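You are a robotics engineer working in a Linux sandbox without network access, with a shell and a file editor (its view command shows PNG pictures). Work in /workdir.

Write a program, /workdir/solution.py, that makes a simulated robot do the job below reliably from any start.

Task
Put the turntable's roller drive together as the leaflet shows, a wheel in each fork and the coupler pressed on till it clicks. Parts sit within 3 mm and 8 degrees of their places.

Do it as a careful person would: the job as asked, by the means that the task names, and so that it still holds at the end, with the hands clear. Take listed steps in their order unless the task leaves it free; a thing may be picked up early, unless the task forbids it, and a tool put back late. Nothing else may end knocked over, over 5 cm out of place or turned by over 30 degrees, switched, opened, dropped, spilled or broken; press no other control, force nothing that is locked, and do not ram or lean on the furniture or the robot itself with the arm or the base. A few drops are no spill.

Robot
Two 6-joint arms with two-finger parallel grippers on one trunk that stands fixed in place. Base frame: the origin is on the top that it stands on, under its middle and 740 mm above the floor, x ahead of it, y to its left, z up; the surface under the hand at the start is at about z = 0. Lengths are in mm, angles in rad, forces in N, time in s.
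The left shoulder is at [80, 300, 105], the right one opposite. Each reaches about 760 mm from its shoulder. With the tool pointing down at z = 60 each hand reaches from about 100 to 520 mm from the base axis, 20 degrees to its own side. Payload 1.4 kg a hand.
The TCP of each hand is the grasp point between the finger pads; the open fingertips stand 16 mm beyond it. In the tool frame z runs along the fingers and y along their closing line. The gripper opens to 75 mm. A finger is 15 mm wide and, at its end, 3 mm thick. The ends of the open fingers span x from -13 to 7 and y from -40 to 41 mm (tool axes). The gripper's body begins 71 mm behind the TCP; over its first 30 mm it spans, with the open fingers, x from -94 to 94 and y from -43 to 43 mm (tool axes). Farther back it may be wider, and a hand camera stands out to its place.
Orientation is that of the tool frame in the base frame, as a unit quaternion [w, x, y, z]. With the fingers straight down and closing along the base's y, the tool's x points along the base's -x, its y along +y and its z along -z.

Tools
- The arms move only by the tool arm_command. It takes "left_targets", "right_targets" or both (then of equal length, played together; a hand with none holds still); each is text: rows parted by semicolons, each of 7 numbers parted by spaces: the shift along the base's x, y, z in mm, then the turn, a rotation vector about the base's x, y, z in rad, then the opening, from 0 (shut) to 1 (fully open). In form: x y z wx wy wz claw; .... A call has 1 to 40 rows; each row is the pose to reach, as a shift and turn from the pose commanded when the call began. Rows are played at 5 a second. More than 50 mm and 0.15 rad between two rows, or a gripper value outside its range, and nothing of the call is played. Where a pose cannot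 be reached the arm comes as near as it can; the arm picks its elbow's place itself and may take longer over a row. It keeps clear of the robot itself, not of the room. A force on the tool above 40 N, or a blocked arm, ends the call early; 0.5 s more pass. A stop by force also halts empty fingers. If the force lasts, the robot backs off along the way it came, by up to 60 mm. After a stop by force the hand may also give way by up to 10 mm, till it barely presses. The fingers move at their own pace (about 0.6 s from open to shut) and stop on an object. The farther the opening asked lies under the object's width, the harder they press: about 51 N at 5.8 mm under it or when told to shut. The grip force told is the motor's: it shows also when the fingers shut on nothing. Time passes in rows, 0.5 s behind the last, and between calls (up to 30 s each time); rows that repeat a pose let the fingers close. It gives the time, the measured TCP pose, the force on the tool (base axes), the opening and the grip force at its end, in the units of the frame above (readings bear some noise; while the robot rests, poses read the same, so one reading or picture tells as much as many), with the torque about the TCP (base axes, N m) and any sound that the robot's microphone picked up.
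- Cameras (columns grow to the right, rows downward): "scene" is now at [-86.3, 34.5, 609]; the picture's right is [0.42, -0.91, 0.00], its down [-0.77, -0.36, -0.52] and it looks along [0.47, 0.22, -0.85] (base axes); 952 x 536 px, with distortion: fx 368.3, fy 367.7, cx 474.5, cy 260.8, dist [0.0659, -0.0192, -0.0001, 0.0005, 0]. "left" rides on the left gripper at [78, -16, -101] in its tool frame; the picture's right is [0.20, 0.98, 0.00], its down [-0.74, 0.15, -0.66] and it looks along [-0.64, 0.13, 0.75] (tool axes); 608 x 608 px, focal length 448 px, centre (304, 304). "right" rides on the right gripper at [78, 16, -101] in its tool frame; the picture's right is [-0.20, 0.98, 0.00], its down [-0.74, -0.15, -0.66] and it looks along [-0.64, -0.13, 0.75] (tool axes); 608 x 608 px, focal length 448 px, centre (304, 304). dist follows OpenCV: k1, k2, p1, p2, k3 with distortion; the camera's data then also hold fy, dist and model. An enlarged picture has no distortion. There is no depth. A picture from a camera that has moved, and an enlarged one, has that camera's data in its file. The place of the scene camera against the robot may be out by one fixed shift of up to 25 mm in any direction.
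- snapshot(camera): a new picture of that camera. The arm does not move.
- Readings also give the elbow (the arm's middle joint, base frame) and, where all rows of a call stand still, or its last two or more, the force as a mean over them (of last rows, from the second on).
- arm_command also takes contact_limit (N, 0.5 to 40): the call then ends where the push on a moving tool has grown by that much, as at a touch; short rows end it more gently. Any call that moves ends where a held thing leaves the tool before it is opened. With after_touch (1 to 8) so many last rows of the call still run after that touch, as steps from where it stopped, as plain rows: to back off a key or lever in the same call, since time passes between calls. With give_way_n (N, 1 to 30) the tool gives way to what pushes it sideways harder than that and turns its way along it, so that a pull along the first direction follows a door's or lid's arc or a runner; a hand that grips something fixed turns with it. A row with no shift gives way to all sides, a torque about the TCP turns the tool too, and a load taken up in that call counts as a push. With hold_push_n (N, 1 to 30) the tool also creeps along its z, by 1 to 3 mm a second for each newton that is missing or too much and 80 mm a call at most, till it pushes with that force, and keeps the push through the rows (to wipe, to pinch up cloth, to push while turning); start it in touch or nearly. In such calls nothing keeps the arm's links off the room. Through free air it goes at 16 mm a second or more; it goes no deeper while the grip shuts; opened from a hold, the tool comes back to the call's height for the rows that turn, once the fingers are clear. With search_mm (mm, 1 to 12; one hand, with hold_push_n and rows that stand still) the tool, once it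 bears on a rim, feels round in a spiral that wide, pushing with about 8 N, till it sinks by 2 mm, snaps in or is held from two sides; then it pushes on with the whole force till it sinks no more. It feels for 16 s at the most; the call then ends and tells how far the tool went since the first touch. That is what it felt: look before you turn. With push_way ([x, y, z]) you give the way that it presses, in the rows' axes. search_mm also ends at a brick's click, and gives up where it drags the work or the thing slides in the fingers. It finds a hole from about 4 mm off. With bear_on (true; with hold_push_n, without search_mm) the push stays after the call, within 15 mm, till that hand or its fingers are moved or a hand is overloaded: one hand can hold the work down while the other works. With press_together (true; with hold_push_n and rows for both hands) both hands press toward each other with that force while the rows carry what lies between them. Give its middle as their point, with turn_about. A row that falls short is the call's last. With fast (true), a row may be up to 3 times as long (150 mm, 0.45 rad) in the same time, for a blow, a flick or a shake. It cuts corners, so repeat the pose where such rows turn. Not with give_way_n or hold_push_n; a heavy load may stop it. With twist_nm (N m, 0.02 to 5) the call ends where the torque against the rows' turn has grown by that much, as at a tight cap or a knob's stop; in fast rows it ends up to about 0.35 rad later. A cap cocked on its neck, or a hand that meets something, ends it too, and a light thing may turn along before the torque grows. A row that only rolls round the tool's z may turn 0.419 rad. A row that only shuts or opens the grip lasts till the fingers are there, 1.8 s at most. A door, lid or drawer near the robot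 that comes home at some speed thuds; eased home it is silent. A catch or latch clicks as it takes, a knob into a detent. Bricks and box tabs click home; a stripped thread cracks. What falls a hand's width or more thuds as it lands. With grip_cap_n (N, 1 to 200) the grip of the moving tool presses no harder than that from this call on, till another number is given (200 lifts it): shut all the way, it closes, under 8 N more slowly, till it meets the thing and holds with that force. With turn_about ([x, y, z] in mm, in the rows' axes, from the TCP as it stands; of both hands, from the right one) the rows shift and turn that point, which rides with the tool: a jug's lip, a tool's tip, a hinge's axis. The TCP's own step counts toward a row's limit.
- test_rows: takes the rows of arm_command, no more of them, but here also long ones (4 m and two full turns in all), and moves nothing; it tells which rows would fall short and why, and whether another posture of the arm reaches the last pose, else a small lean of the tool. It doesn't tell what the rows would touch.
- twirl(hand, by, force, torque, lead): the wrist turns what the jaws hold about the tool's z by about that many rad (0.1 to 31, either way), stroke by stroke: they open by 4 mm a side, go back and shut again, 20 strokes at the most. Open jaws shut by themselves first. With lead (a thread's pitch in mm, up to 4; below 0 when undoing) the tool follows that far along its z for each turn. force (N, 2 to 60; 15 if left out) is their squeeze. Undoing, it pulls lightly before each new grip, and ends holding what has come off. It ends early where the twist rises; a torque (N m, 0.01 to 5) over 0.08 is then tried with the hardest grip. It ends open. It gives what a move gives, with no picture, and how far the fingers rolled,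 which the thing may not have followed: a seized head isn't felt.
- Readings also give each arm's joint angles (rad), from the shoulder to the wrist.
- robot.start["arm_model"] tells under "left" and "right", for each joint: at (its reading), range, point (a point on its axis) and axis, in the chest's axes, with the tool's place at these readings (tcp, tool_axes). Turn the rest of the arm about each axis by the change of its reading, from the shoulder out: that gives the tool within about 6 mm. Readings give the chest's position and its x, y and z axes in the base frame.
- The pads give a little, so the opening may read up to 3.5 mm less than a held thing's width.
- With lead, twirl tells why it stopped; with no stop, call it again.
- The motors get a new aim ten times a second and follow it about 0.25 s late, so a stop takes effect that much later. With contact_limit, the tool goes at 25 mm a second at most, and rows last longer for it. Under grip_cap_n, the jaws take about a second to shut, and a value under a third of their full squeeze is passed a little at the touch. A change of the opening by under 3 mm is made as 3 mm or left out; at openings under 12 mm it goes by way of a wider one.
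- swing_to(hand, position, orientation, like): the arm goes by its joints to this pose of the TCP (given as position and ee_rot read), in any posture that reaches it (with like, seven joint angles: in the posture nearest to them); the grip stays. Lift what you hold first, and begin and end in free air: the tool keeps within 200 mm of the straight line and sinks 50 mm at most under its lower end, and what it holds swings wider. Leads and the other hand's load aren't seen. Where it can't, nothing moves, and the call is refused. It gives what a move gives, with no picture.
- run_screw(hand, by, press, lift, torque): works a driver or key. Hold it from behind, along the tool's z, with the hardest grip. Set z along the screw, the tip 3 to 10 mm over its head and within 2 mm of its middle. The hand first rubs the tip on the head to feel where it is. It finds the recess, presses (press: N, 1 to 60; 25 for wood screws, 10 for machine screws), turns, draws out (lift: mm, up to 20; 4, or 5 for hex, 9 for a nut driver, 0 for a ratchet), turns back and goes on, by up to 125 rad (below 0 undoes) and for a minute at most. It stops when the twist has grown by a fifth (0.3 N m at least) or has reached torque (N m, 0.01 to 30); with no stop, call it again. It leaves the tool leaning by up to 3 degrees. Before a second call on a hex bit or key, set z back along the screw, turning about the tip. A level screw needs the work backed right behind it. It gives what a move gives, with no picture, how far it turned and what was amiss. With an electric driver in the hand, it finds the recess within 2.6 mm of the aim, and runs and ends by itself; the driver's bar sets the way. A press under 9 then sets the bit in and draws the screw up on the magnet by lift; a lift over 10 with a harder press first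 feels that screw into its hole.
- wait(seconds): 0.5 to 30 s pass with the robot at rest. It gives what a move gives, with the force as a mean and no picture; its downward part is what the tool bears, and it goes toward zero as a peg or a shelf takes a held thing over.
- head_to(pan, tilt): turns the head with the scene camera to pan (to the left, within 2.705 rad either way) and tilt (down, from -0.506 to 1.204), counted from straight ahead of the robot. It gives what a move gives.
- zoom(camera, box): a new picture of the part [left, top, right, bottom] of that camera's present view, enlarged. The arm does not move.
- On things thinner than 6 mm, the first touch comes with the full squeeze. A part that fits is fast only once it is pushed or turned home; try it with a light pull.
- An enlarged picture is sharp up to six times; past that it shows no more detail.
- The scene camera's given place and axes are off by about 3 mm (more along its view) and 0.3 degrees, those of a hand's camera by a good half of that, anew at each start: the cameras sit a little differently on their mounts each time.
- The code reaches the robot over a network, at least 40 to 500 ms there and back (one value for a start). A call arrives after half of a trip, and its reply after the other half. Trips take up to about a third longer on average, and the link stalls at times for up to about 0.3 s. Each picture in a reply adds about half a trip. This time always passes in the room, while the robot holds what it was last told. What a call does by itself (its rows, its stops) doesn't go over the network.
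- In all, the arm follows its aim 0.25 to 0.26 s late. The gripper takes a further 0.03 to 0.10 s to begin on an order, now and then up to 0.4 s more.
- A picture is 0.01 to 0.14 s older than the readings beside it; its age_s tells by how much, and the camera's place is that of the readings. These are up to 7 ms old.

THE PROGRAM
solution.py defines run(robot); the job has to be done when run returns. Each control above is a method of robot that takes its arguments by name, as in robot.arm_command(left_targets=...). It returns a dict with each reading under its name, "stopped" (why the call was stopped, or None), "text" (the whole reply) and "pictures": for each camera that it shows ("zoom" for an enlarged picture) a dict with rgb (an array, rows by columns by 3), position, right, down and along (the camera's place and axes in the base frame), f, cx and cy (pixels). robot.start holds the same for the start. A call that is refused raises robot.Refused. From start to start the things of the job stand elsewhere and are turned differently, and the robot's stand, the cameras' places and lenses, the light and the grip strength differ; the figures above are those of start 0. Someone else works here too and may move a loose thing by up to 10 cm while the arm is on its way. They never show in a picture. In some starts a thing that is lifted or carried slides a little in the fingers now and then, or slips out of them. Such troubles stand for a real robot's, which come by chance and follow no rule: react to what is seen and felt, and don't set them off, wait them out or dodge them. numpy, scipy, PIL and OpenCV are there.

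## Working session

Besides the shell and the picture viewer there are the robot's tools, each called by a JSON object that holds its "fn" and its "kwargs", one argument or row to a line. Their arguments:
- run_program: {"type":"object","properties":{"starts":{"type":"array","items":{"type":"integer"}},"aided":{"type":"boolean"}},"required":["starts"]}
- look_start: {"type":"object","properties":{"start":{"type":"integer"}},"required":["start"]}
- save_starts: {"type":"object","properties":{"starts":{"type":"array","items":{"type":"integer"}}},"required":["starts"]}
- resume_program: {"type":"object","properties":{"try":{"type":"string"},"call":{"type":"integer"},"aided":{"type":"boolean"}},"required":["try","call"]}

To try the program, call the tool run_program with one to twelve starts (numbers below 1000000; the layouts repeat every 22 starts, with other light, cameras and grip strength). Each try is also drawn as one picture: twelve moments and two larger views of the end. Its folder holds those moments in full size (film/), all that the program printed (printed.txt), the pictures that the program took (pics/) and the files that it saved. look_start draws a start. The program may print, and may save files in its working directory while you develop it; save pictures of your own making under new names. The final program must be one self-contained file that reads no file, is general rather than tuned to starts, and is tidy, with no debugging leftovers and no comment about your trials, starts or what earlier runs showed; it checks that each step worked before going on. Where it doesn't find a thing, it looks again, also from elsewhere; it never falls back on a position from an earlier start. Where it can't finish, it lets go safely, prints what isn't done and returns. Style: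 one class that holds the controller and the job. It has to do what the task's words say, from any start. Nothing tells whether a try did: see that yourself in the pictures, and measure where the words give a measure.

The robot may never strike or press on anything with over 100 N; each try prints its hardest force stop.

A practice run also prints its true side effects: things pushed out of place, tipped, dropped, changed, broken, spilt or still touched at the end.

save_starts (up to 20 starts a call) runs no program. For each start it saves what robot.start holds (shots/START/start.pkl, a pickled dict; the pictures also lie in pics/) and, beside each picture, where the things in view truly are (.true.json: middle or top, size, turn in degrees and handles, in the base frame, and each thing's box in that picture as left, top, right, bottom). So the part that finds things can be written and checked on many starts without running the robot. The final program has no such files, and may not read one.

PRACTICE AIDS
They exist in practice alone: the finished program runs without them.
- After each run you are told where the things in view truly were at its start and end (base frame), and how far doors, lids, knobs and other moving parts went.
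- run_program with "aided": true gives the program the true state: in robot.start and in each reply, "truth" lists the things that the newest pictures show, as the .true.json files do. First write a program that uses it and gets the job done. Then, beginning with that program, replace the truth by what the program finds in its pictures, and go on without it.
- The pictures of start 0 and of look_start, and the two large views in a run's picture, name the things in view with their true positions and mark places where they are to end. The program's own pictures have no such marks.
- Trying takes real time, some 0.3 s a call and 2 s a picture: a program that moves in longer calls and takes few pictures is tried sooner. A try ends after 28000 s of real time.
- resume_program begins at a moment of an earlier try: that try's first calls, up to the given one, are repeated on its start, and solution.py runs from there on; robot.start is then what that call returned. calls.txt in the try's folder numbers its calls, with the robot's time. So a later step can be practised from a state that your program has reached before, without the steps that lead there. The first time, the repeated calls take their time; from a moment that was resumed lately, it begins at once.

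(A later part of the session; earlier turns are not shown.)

View /workdir/start0/pics/000_scene.png

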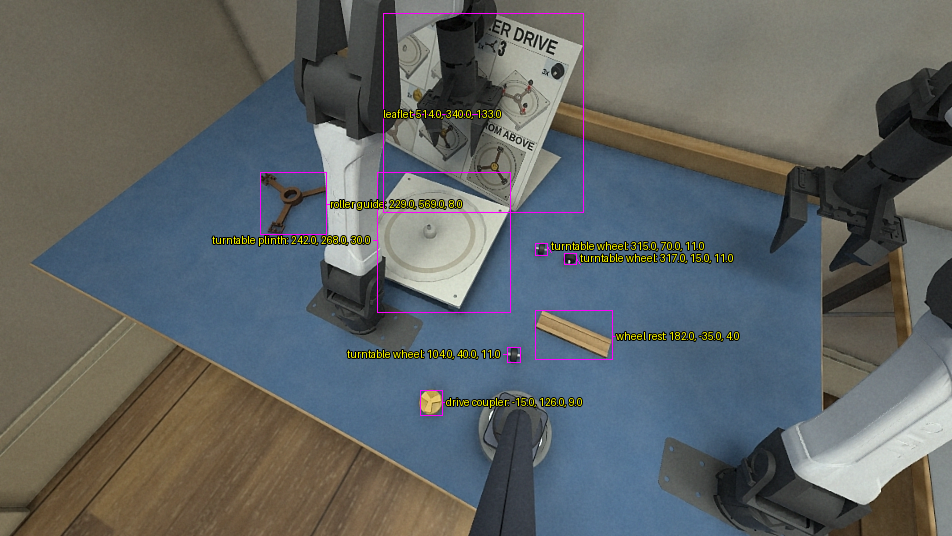

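{"fn": "run_program", "kwargs": {
  "starts": [154,155,156,157,158,159,160,161,162,163,164,165],
  "aided": false
}}

```text
start 154: the program ran to its end; ended at 314 s after 272 calls; force stops 0; side effects: none; picture: runs/034_start154/film.png
truly, at the start (base frame, mm): turntable plinth middle [242.0, 268.0, 30.0], turned 91.0 degrees; roller guide middle [229.0, 569.0, 8.0], turned -133.0 degrees; turntable wheel middle [317.0, 15.0, 11.0], turned -171.0 degrees; turntable wheel middle [315.0, 70.0, 11.0], turned 103.0 degrees; turntable wheel middle [104.0, 40.0, 11.0], turned -72.0 degrees; drive coupler middle [-15.0, 126.0, 9.0], turned 73.0 degrees; leaflet middle [514.0, 340.0, 133.0], turned -100.0 degrees; wheel rest middle [182.0, -35.0, 4.0], turned -90.0 degrees
truly, at the end (base frame, mm): turntable plinth middle [242.0, 268.0, 30.0], turned 91.0 degrees; roller guide middle [234.0, 253.0, 42.0], turned 150.0 degrees; turntable wheel middle [323.0, 267.0, 45.0], turned -180.0 degrees; turntable wheel middle [202.0, 198.0, 45.0], turned 60.0 degrees; turntable wheel middle [202.0, 337.0, 45.0], turned -60.0 degrees; drive coupler middle [242.0, 268.0, 60.0], turned 152.0 degrees; wheel rest middle [182.0, -35.0, 4.0], turned -90.0 degrees; leaflet middle [514.0, 340.0, 133.0], turned -100.0 degrees

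start 155: the program ran to its end; ended at 582 s after 539 calls; force stops 0; side effects: none; picture: runs/034_start155/film.png
truly, at the start (base frame, mm): turntable plinth middle [323.0, 360.0, 30.0], turned -80.0 degrees; roller guide middle [353.0, 619.0, 8.0], turned 25.0 degrees; turntable wheel middle [308.0, 21.0, 11.0], turned 44.0 degrees; turntable wheel middle [206.0, 163.0, 11.0], turned -41.0 degrees; drive coupler middle [394.0, 78.0, 9.0], turned 179.0 degrees; wheel rest middle [232.0, 15.0, 4.0], turned -90.0 degrees
truly, at the end (base frame, mm): turntable plinth middle [264.0, 393.0, 30.0], turned -80.0 degrees; roller guide middle [280.0, 395.0, 42.0], turned -79.0 degrees; turntable wheel middle [342.0, 407.0, 45.0], turned -169.0 degrees; turntable wheel middle [237.0, 316.0, 45.0], turned -109.0 degrees; turntable wheel middle [211.0, 453.0, 45.0], turned 131.0 degrees; drive coupler middle [264.0, 393.0, 60.0], turned 160.0 degrees; wheel rest middle [232.0, 15.0, 4.0], turned -90.0 degrees; leaflet middle [589.0, 344.0, 133.0], turned -89.0 degrees

start 156: the program ran to its end; ended at 352 s after 294 calls; force stops 0; side effects: none; picture: runs/034_start156/film.png
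truly, at the start (base frame, mm): turntable plinth middle [265.0, -218.0, 30.0], turned 73.0 degrees; roller guide middle [221.0, 85.0, 8.0], turned -140.0 degrees; turntable wheel middle [362.0, -496.0, 11.0], turned -20.0 degrees; turntable wheel middle [317.0, -509.0, 11.0], turned 63.0 degrees; turntable wheel middle [94.0, -538.0, 11.0], turned 124.0 degrees; wheel rest middle [232.0, -485.0, 4.0], turned -90.0 degrees; leaflet middle [575.0, -94.0, 133.0], turned -81.0 degrees
truly, at the end (base frame, mm): turntable plinth middle [265.0, -218.0, 30.0], turned 73.0 degrees; roller guide middle [254.0, -230.0, 42.0], turned 134.0 degrees; turntable wheel middle [208.0, -274.0, 45.0], turned 44.0 degrees; turntable wheel middle [246.0, -141.0, 45.0], turned -76.0 degrees; turntable wheel middle [342.0, -240.0, 45.0], turned 164.0 degrees; drive coupler middle [265.0, -218.0, 60.0], turned -107.0 degrees; wheel rest middle [232.0, -485.0, 4.0], turned -90.0 degrees

start 157: the program ran to its end; ended at 335 s after 276 calls; force stops 0; side effects: none; picture: runs/034_start157/film.png
truly, at the start (base frame, mm): turntable plinth middle [315.0, 259.0, 30.0], turned -98.0 degrees; roller guide middle [247.0, 548.0, 8.0], turned 101.0 degrees; turntable wheel middle [88.0, 36.0, 11.0], turned 41.0 degrees; turntable wheel middle [373.0, -129.0, 11.0], turned -4.0 degrees; turntable wheel middle [255.0, 60.0, 11.0], turned -4.0 degrees; drive coupler middle [285.0, -46.0, 9.0], turned -101.0 degrees; leaflet middle [588.0, 300.0, 133.0], turned -90.0 degrees; wheel rest middle [232.0, -85.0, 4.0], turned -90.0 degrees
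truly, at the end (base frame, mm): turntable plinth middle [315.0, 259.0, 30.0], turned -98.0 degrees; roller guide middle [311.0, 275.0, 42.0], turned 18.0 degrees; turntable wheel middle [262.0, 199.0, 45.0], turned 48.0 degrees; turntable wheel middle [291.0, 334.0, 45.0], turned -72.0 degrees; turntable wheel middle [393.0, 242.0, 45.0], turned -12.0 degrees; drive coupler middle [315.0, 259.0, 60.0], turned -97.0 degrees; wheel rest middle [232.0, -85.0, 4.0], turned -90.0 degrees; leaflet middle [588.0, 300.0, 133.0], turned -90.0 degrees

start 158: the program ran to its end; ended at 394 s after 327 calls; force stops 0; side effects: none; picture: runs/034_start158/film.png
truly, at the start (base frame, mm): turntable plinth middle [295.0, 224.0, 30.0], turned -91.0 degrees; roller guide middle [124.0, 484.0, 8.0], turned 60.0 degrees; turntable wheel middle [103.0, 102.0, 11.0], turned 63.0 degrees; turntable wheel middle [164.0, 70.0, 11.0], turned 124.0 degrees; turntable wheel middle [435.0, 77.0, 11.0], turned -61.0 degrees; drive coupler middle [434.0, -180.0, 9.0], turned 116.0 degrees; leaflet middle [596.0, 154.0, 133.0], turned -89.0 degrees; wheel rest middle [232.0, -85.0, 4.0], turned -90.0 degrees
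truly, at the end (base frame, mm): turntable plinth middle [295.0, 224.0, 30.0], turned -91.0 degrees; roller guide middle [287.0, 209.0, 42.0], turned 149.0 degrees; turntable wheel middle [375.0, 221.0, 45.0], turned 179.0 degrees; turntable wheel middle [254.0, 155.0, 45.0], turned 59.0 degrees; turntable wheel middle [257.0, 294.0, 45.0], turned -61.0 degrees; drive coupler middle [295.0, 224.0, 60.0], turned 149.0 degrees; wheel rest middle [232.0, -85.0, 4.0], turned -90.0 degrees
Trying again, as the roller guide is no longer where it was seen.

start 159: the program ran to its end; ended at 357 s after 308 calls; force stops 0; side effects: none; picture: runs/034_start159/film.png
truly, at the start (base frame, mm): turntable plinth middle [278.0, 264.0, 30.0], turned 87.0 degrees; roller guide middle [264.0, 528.0, 8.0], turned -142.0 degrees; turntable wheel middle [281.0, -205.0, 11.0], turned 130.0 degrees; turntable wheel middle [149.0, 54.0, 11.0], turned 37.0 degrees; turntable wheel middle [329.0, 37.0, 11.0], turned 174.0 degrees; drive coupler middle [278.0, 67.0, 9.0], turned -93.0 degrees; leaflet middle [595.0, 199.0, 133.0], turned -91.0 degrees; wheel rest middle [232.0, -85.0, 4.0], turned -90.0 degrees
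truly, at the end (base frame, mm): turntable plinth middle [278.0, 264.0, 30.0], turned 87.0 degrees; roller guide middle [295.0, 262.0, 42.0], turned -93.0 degrees; turntable wheel middle [358.0, 260.0, 45.0], turned 177.0 degrees; turntable wheel middle [235.0, 196.0, 45.0], turned 57.0 degrees; turntable wheel middle [242.0, 335.0, 45.0], turned 117.0 degrees; drive coupler middle [278.0, 264.0, 60.0], turned -94.0 degrees; wheel rest middle [232.0, -85.0, 4.0], turned -90.0 degrees

start 160: the program ran to its end; ended at 319 s after 253 calls; force stops 0; side effects: none; picture: runs/034_start160/film.png
truly, at the start (base frame, mm): turntable plinth middle [319.0, -170.0, 30.0], turned -47.0 degrees; roller guide middle [200.0, 84.0, 8.0], turned -178.0 degrees; turntable wheel middle [555.0, -363.0, 11.0], turned -101.0 degrees; turntable wheel middle [399.0, -317.0, 11.0], turned -93.0 degrees; drive coupler middle [487.0, -280.0, 9.0], turned -109.0 degrees; wheel rest middle [507.0, -462.0, 4.0], turned -45.0 degrees; leaflet middle [609.0, -65.0, 133.0], turned -43.0 degrees
truly, at the end (base frame, mm): turntable plinth middle [319.0, -170.0, 30.0], turned -47.0 degrees; roller guide middle [322.0, -187.0, 42.0], turned -168.0 degrees; turntable wheel middle [335.0, -248.0, 45.0], turned 101.0 degrees; turntable wheel middle [243.0, -146.0, 45.0], turned 162.0 degrees; turntable wheel middle [379.0, -117.0, 45.0], turned -138.0 degrees; drive coupler middle [319.0, -170.0, 60.0], turned -47.0 degrees; wheel rest middle [507.0, -462.0, 4.0], turned -45.0 degrees

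start 161: the program ran to its end; ended at 424 s after 293 calls; force stops 0; side effects: none; picture: runs/034_start161/film.png
truly, at the start (base frame, mm): turntable plinth middle [329.0, 248.0, 30.0], turned -78.0 degrees; roller guide middle [351.0, 542.0, 8.0], turned 4.0 degrees; turntable wheel middle [221.0, 79.0, 11.0], turned 59.0 degrees; turntable wheel middle [292.0, -165.0, 11.0], turned 35.0 degrees; turntable wheel middle [331.0, 82.0, 11.0], turned -20.0 degrees; drive coupler middle [331.0, -38.0, 9.0], turned -6.0 degrees; leaflet middle [600.0, 214.0, 133.0], turned -89.0 degrees; wheel rest middle [232.0, -85.0, 4.0], turned -90.0 degrees
truly, at the end (base frame, mm): turntable plinth middle [329.0, 248.0, 30.0], turned -78.0 degrees; roller guide middle [345.0, 252.0, 42.0], turned -79.0 degrees; turntable wheel middle [303.0, 172.0, 45.0], turned 72.0 degrees; turntable wheel middle [275.0, 308.0, 45.0], turned 131.0 degrees; turntable wheel middle [406.0, 264.0, 45.0], turned 11.0 degrees; drive coupler middle [329.0, 248.0, 60.0], turned 161.0 degrees; wheel rest middle [232.0, -85.0, 4.0], turned -90.0 degrees
Trying again, as the roller guide is no longer where it was seen.

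start 162: the program ran to its end; ended at 372 s after 277 calls; force stops 0; side effects: none; picture: runs/034_start162/film.png
truly, at the start (base frame, mm): turntable plinth middle [241.0, 236.0, 30.0], turned 177.0 degrees; roller guide middle [201.0, 563.0, 8.0], turned -32.0 degrees; turntable wheel middle [83.0, 94.0, 11.0], turned -25.0 degrees; turntable wheel middle [122.0, -3.0, 11.0], turned 12.0 degrees; turntable wheel middle [330.0, 0.0, 11.0], turned -1.0 degrees; drive coupler middle [-41.0, 96.0, 9.0], turned -141.0 degrees; leaflet middle [551.0, 288.0, 133.0], turned -89.0 degrees; wheel rest middle [182.0, -35.0, 4.0], turned -90.0 degrees
truly, at the end (base frame, mm): turntable plinth middle [241.0, 236.0, 30.0], turned 177.0 degrees; roller guide middle [258.0, 235.0, 42.0], turned -93.0 degrees; turntable wheel middle [197.0, 170.0, 45.0], turned -123.0 degrees; turntable wheel middle [321.0, 232.0, 45.0], turned -3.0 degrees; turntable wheel middle [205.0, 308.0, 45.0], turned -63.0 degrees; drive coupler middle [241.0, 236.0, 60.0], turned 27.0 degrees; wheel rest middle [182.0, -35.0, 4.0], turned -90.0 degrees; leaflet middle [551.0, 288.0, 133.0], turned -89.0 degrees

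start 163: the program ran to its end; ended at 343 s after 283 calls; force stops 0; side effects: none; picture: runs/034_start163/film.png
truly, at the start (base frame, mm): turntable plinth middle [332.0, 201.0, 30.0], turned -97.0 degrees; roller guide middle [263.0, 525.0, 8.0], turned 59.0 degrees; turntable wheel middle [80.0, 146.0, 11.0], turned 11.0 degrees; turntable wheel middle [141.0, 8.0, 11.0], turned 12.0 degrees; turntable wheel middle [430.0, -50.0, 11.0], turned 177.0 degrees; drive coupler middle [105.0, 81.0, 9.0], turned -34.0 degrees; leaflet middle [587.0, 248.0, 133.0], turned -86.0 degrees; wheel rest middle [232.0, -85.0, 4.0], turned -90.0 degrees
truly, at the end (base frame, mm): turntable plinth middle [332.0, 201.0, 30.0], turned -97.0 degrees; roller guide middle [326.0, 216.0, 42.0], turned 23.0 degrees; turntable wheel middle [284.0, 137.0, 45.0], turned -128.0 degrees; turntable wheel middle [302.0, 275.0, 45.0], turned -67.0 degrees; turntable wheel middle [411.0, 192.0, 45.0], turned 173.0 degrees; drive coupler middle [332.0, 201.0, 60.0], turned 23.0 degrees; wheel rest middle [232.0, -85.0, 4.0], turned -90.0 degrees; leaflet middle [587.0, 248.0, 133.0], turned -86.0 degrees
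Trying again, as the wheel is not to be made out in the fingers.
Trying again, as the wheel slipped out of the fingers.

start 164: the program ran to its end; ended at 520 s after 337 calls; force stops 0; side effects: none; picture: runs/034_start164/film.png
truly, at the start (base frame, mm): turntable plinth middle [302.0, -223.0, 30.0], turned 140.0 degrees; roller guide middle [183.0, 51.0, 8.0], turned 65.0 degrees; turntable wheel middle [588.0, -367.0, 11.0], turned 175.0 degrees; turntable wheel middle [436.0, -321.0, 11.0], turned 177.0 degrees; turntable wheel middle [417.0, -569.0, 11.0], turned 100.0 degrees; drive coupler middle [648.0, -404.0, 9.0], turned 73.0 degrees; leaflet middle [570.0, -93.0, 133.0], turned -54.0 degrees; wheel rest middle [507.0, -462.0, 4.0], turned -45.0 degrees
truly, at the end (base frame, mm): turntable plinth middle [297.0, -156.0, 30.0], turned 139.0 degrees; roller guide middle [281.0, -154.0, 42.0], turned 79.0 degrees; turntable wheel middle [350.0, -96.0, 45.0], turned -131.0 degrees; turntable wheel middle [323.0, -233.0, 45.0], turned 109.0 degrees; turntable wheel middle [219.0, -142.0, 45.0], turned 169.0 degrees; drive coupler middle [297.0, -156.0, 60.0], turned 80.0 degrees; wheel rest middle [507.0, -462.0, 4.0], turned -45.0 degrees

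start 165: the program ran to its end; ended at 294 s after 268 calls; force stops 0; side effects: none; picture: runs/034_start165/film.png
truly, at the start (base frame, mm): turntable plinth middle [296.0, 248.0, 30.0], turned 8.0 degrees; roller guide middle [259.0, 500.0, 8.0], turned -27.0 degrees; turntable wheel middle [457.0, 67.0, 11.0], turned 143.0 degrees; turntable wheel middle [340.0, 67.0, 11.0], turned 175.0 degrees; turntable wheel middle [327.0, -1.0, 11.0], turned -154.0 degrees; drive coupler middle [152.0, 77.0, 9.0], turned -177.0 degrees; leaflet middle [552.0, 380.0, 133.0], turned -94.0 degrees; wheel rest middle [232.0, 15.0, 4.0], turned -90.0 degrees
truly, at the end (base frame, mm): turntable plinth middle [296.0, 248.0, 30.0], turned 8.0 degrees; roller guide middle [312.0, 252.0, 42.0], turned -80.0 degrees; turntable wheel middle [245.0, 310.0, 45.0], turned 130.0 degrees; turntable wheel middle [375.0, 262.0, 45.0], turned -170.0 degrees; turntable wheel middle [268.0, 174.0, 45.0], turned -110.0 degrees; drive coupler middle [296.0, 248.0, 60.0], turned -83.0 degrees; leaflet middle [552.0, 380.0, 133.0], turned -94.0 degrees; wheel rest middle [232.0, 15.0, 4.0], turned -90.0 degrees
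Trying again, as the wheel is not to be made out in the fingers.
Trying again, as the wheel slipped out of the fingers.
```

View /workdir/runs/034_start157/film.png

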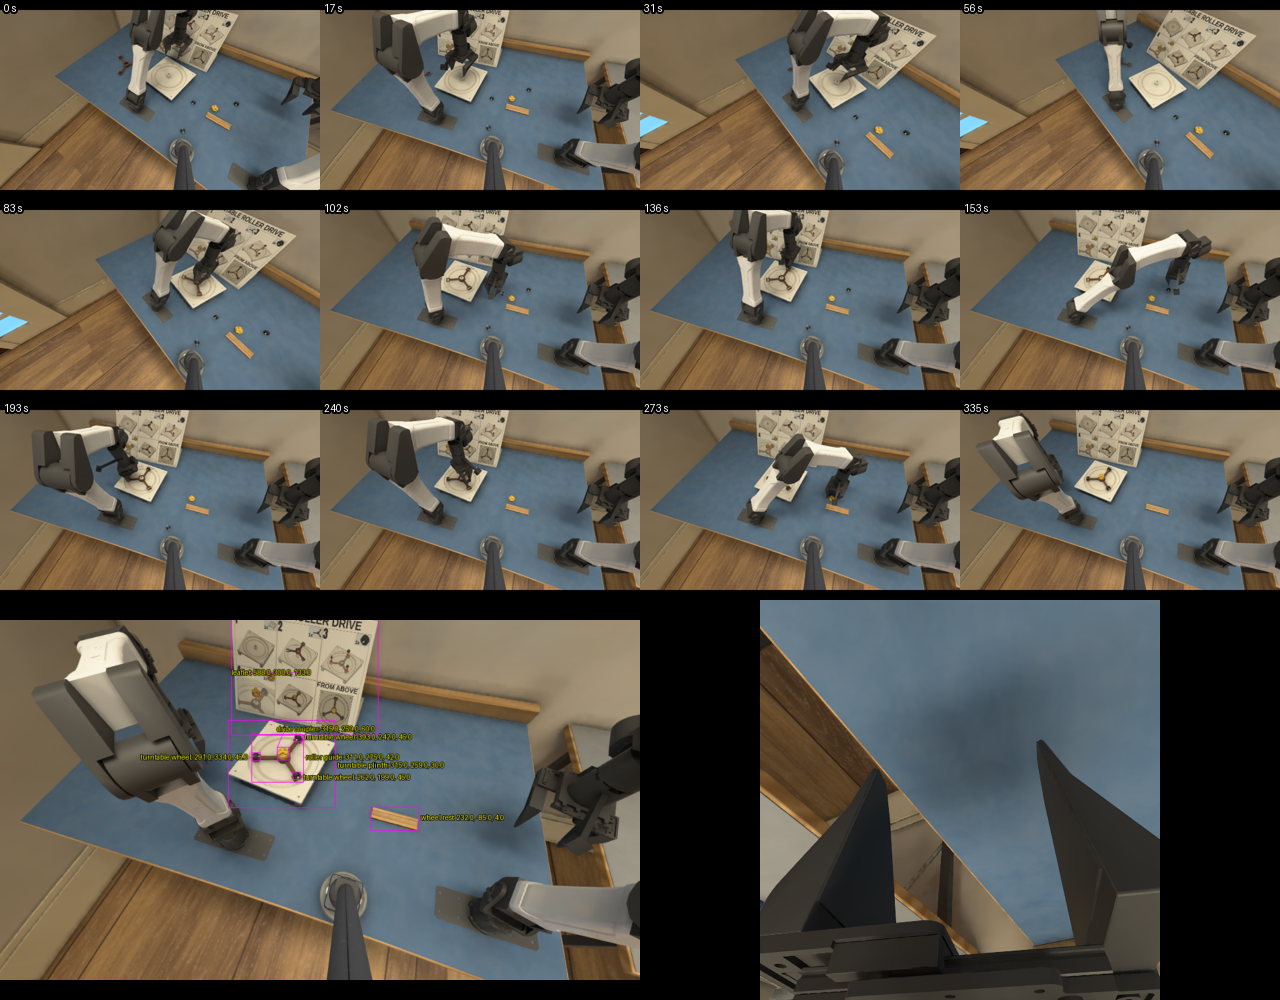

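```bash
cd /workdir && for s in 163 165 164 155; do echo == $s; cat runs/034_start$s/printed.txt; ls runs/034_start$s | tr '\n' ' '; grep -n -i -E "thud|heard|stopp|slip|left the" runs/034_start$s/calls.txt | head; done; head -20 runs/034_start163/calls.txt; cat dev/cat.py dev/last.py
```

```text
== 163
Trying again, as the wheel is not to be made out in the fingers.
Trying again, as the wheel slipped out of the fingers.
calls.txt film film.png pics printed.txt solution.py == 165
Trying again, as the wheel is not to be made out in the fingers.
Trying again, as the wheel slipped out of the fingers.
calls.txt film film.png pics printed.txt solution.py == 164
calls.txt film film.png pics printed.txt solution.py == 155
calls.txt film film.png pics printed.txt solution.py 1 0.9 s swing_to
2 1.0 s test_rows
3 4.0 s arm_command
4 4.9 s swing_to
5 5.0 s test_rows
6 8.2 s arm_command
7 9.4 s head_to
8 9.5 s snapshot
9 11.7 s test_rows
10 17.1 s arm_command
11 17.2 s snapshot
12 17.3 s zoom
13 17.5 s snapshot
14 18.1 s test_rows
15 19.9 s arm_command
16 20.9 s head_to
17 21.0 s snapshot
18 21.4 s zoom
19 22.6 s zoom
20 23.6 s zoom
import sys,cv2,numpy as np,glob
# usage: cat.py RUN cols name...   (names are overlay prefixes); writes dev/a.png
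run,cols=sys.argv[1],int(sys.argv[2]); ims=[]
for n in sys.argv[3:]:
    for f in sorted(glob.glob(f'/workdir/runs/{run}/ov/{n.zfill(4) if n.isdigit() else n}*')):
        im=cv2.imread(f); im=cv2.resize(im,(int(im.shape[1]*608/im.shape[0]),608))
        ims+= [im[:,:608],im[:,608:]] if im.shape[1]==1216 else [im[:,(im.shape[1]-608)//2:][:,:608]]
while len(ims)%cols: ims.append(ims[0]*0)
cv2.imwrite('/workdir/dev/a.png',np.vstack([np.hstack(ims[i:i+cols]) for i in range(0,len(ims),cols)]))
import sys,glob,os,cv2,numpy as np
rows=[]
for run in sys.argv[1:]:
    fs=sorted(glob.glob(f'/workdir/runs/{run}/pics/*.png'),key=lambda f:int(os.path.basename(f).split('_')[0]))
    ims=[cv2.resize(cv2.imread(f),(300,300)) for f in fs[-6:]]
    cv2.putText(ims[0],run,(5,20),0,.6,(0,255,255),2); rows.append(np.hstack(ims))
cv2.imwrite('/workdir/dev/a.png',np.vstack(rows))
```

View /workdir/runs/034_start163/film.png

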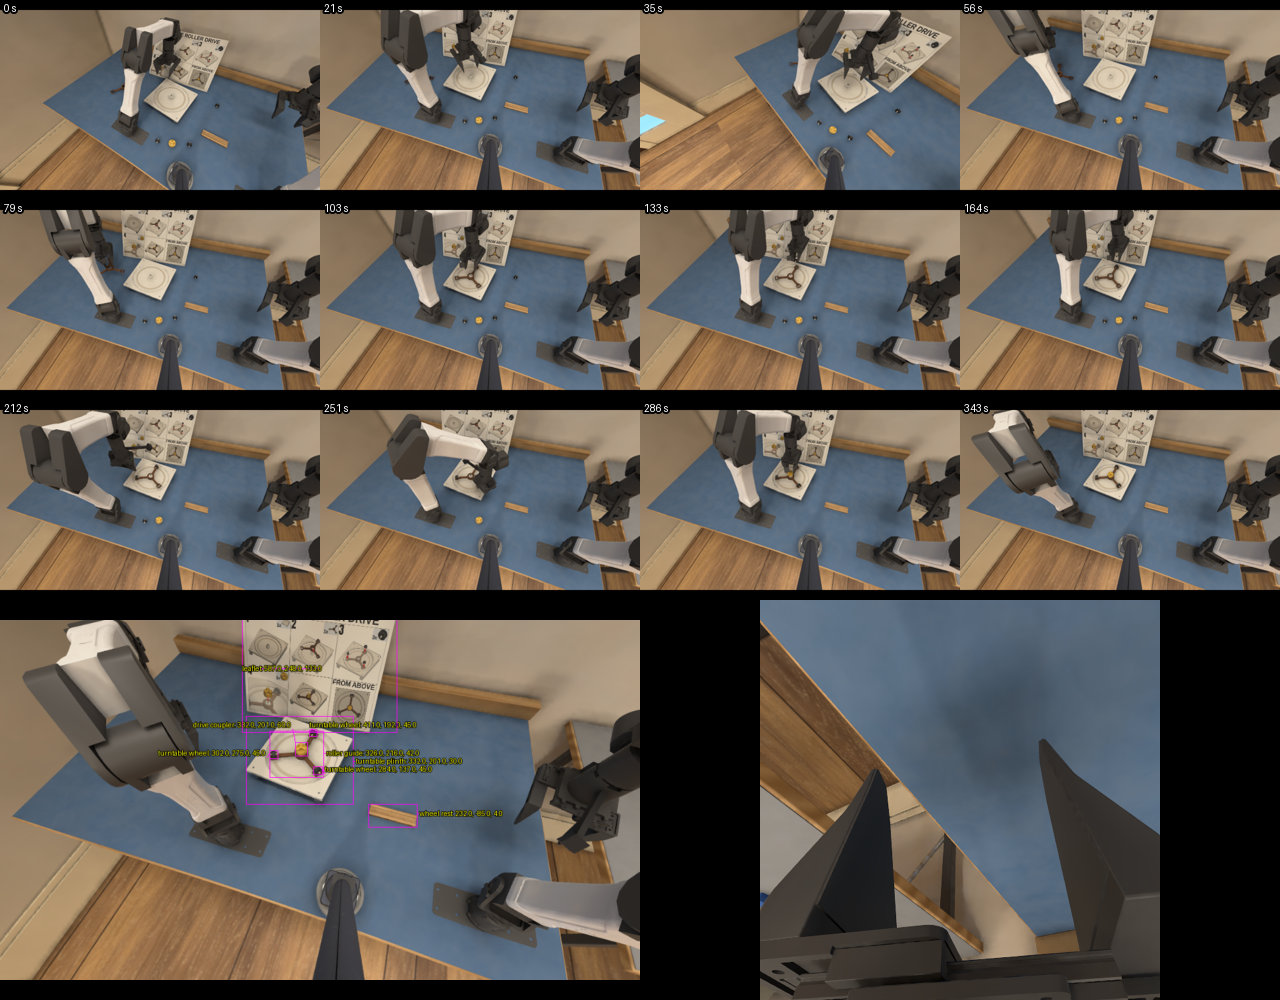

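```bash
cd /workdir && for s in 163 165; do echo == $s; grep -n -E "wait|swing_to" runs/034_start$s/calls.txt | head -20; ls runs/034_start$s/pics | grep png | tr '\n' ' ' | head -c 3500; echo; done
```

```text
== 163
1:1 0.9 s swing_to
4:4 4.9 s swing_to
168:168 198.0 s wait
169:169 198.8 s swing_to
000_left.png 000_right.png 000_scene.png 009_scene.png 013_left.png 014_zoom.png 015_left.png 019_scene.png 020_zoom.png 021_zoom.png 022_zoom.png 023_zoom.png 026_scene.png 027_zoom.png 028_zoom.png 029_zoom.png 030_zoom.png 033_scene.png 034_zoom.png 035_zoom.png 036_zoom.png 040_left.png 041_zoom.png 043_scene.png 044_zoom.png 045_zoom.png 046_zoom.png 047_zoom.png 052_left.png 053_zoom.png 058_left.png 059_zoom.png 062_left.png 063_zoom.png 067_zoom.png 069_zoom.png 071_zoom.png 075_zoom.png 079_left.png 080_zoom.png 082_left.png 083_zoom.png 085_left.png 086_zoom.png 095_left.png 096_zoom.png 098_scene.png 099_zoom.png 100_zoom.png 101_zoom.png 106_left.png 107_zoom.png 110_zoom.png 112_zoom.png 114_zoom.png 118_zoom.png 121_zoom.png 125_left.png 126_zoom.png 128_left.png 129_zoom.png 133_left.png 134_zoom.png 138_left.png 139_zoom.png 142_left.png 143_zoom.png 146_left.png 147_zoom.png 156_left.png 157_zoom.png 159_scene.png 160_zoom.png 161_zoom.png 162_zoom.png 167_left.png 168_zoom.png 171_zoom.png 173_zoom.png 175_zoom.png 178_zoom.png 183_left.png 184_zoom.png 186_left.png 187_zoom.png 197_left.png 198_zoom.png 200_scene.png 201_zoom.png 202_zoom.png 203_zoom.png 207_left.png 208_zoom.png 212_zoom.png 214_zoom.png 216_zoom.png 219_zoom.png 223_left.png 224_zoom.png 226_left.png 227_zoom.png 229_left.png 230_zoom.png 238_left.png 239_zoom.png 241_scene.png 242_zoom.png 246_left.png 247_zoom.png 250_zoom.png 253_zoom.png 255_zoom.png 258_zoom.png 261_left.png 262_zoom.png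 264_left.png 265_zoom.png 270_left.png 271_zoom.png 274_left.png 275_zoom.png 278_left.png 279_zoom.png 300_left.png 301_zoom.png 304_left.png 305_zoom.png 308_left.png 309_zoom.png 
== 165
1:1 1.0 s swing_to
4:4 4.9 s swing_to
151:151 163.7 s wait
152:152 164.4 s swing_to
000_left.png 000_right.png 000_scene.png 009_scene.png 012_left.png 013_zoom.png 014_left.png 019_scene.png 020_zoom.png 021_zoom.png 022_zoom.png 023_zoom.png 026_scene.png 027_zoom.png 028_zoom.png 029_zoom.png 032_scene.png 033_zoom.png 034_zoom.png 035_zoom.png 039_left.png 040_zoom.png 044_left.png 045_zoom.png 049_zoom.png 051_zoom.png 056_zoom.png 059_zoom.png 063_left.png 064_zoom.png 066_left.png 067_zoom.png 069_left.png 070_zoom.png 079_left.png 080_zoom.png 082_scene.png 083_zoom.png 084_zoom.png 085_zoom.png 090_left.png 091_zoom.png 094_zoom.png 096_zoom.png 101_zoom.png 104_zoom.png 108_left.png 109_zoom.png 111_left.png 112_zoom.png 116_left.png 117_zoom.png 121_left.png 122_zoom.png 126_left.png 127_zoom.png 135_left.png 136_zoom.png 138_scene.png 139_zoom.png 140_zoom.png 141_zoom.png 146_left.png 147_zoom.png 150_zoom.png 152_zoom.png 157_zoom.png 160_zoom.png 164_left.png 165_zoom.png 167_left.png 168_zoom.png 176_left.png 177_zoom.png 179_scene.png 180_zoom.png 181_zoom.png 182_zoom.png 187_left.png 188_zoom.png 191_zoom.png 193_zoom.png 197_zoom.png 201_zoom.png 204_left.png 205_zoom.png 207_left.png 208_zoom.png 213_left.png 214_zoom.png 217_left.png 218_zoom.png 226_left.png 227_zoom.png 229_scene.png 230_zoom.png 234_left.png 235_zoom.png 238_zoom.png 240_zoom.png 242_zoom.png 246_zoom.png 249_left.png 250_zoom.png 252_left.png 253_zoom.png 257_left.png 258_zoom.png 262_left.png 263_zoom.png 281_left.png 282_zoom.png 286_left.png 287_zoom.png 290_left.png 291_zoom.png 
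```

```bash
cd /workdir && sed -n 150,185p runs/034_start163/calls.txt | tr '\n' ';'; echo; sed -n 135,165p runs/034_start165/calls.txt | tr '\n' ';'; python - <<'E'
import cv2,numpy as np
def row(run,names):
    return np.hstack([cv2.putText(cv2.resize(cv2.imread(f'/workdir/runs/{run}/pics/{n}.png'),(300,300)),n,(5,20),0,.6,(0,255,255),2) for n in names])
a=row('034_start163',['175_zoom','178_zoom','183_left','184_zoom','186_left','187_zoom'])
b=row('034_start163',['197_left','198_zoom','200_scene','201_zoom','207_left','208_zoom'])
c=row('034_start165',['157_zoom','160_zoom','164_left','165_zoom','167_left','168_zoom'])
d=row('034_start165',['176_left','177_zoom','179_scene','180_zoom','187_left','188_zoom'])
cv2.imwrite('/workdir/dev/a.png',np.vstack([a,b,c,d]))
E
```

```text
150 175.3 s arm_command;151 175.4 s zoom;152 176.7 s arm_command;153 176.8 s zoom;154 177.8 s arm_command;155 177.9 s zoom;156 179.6 s arm_command;157 180.9 s arm_command;158 181.0 s zoom;159 181.4 s test_rows;160 189.9 s arm_command;161 193.7 s arm_command;162 193.8 s snapshot;163 194.1 s zoom;164 195.4 s arm_command;165 195.5 s snapshot;166 195.7 s zoom;167 196.4 s arm_command;168 198.0 s wait;169 198.8 s swing_to;170 200.0 s arm_command;171 200.3 s test_rows;172 208.9 s arm_command;173 211.7 s arm_command;174 211.7 s snapshot;175 212.1 s zoom;176 213.3 s head_to;177 213.4 s snapshot;178 213.8 s zoom;179 214.4 s zoom;180 214.9 s zoom;181 216.7 s arm_command;182 217.2 s test_rows;183 222.6 s arm_command;184 222.7 s snapshot;185 223.1 s zoom;
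135 142.6 s zoom;136 143.6 s arm_command;137 143.6 s test_rows;138 147.6 s arm_command;139 147.7 s zoom;140 149.5 s arm_command;141 150.8 s arm_command;142 150.9 s zoom;143 151.3 s test_rows;144 159.6 s arm_command;145 159.7 s snapshot;146 159.8 s zoom;147 161.1 s arm_command;148 161.2 s snapshot;149 161.3 s zoom;150 162.1 s arm_command;151 163.7 s wait;152 164.4 s swing_to;153 165.6 s arm_command;154 165.9 s test_rows;155 168.5 s arm_command;156 168.5 s snapshot;157 168.7 s zoom;158 169.8 s head_to;159 169.9 s snapshot;160 170.3 s zoom;161 170.9 s zoom;162 171.4 s zoom;163 173.1 s arm_command;164 173.6 s test_rows;165 180.1 s arm_command;
```

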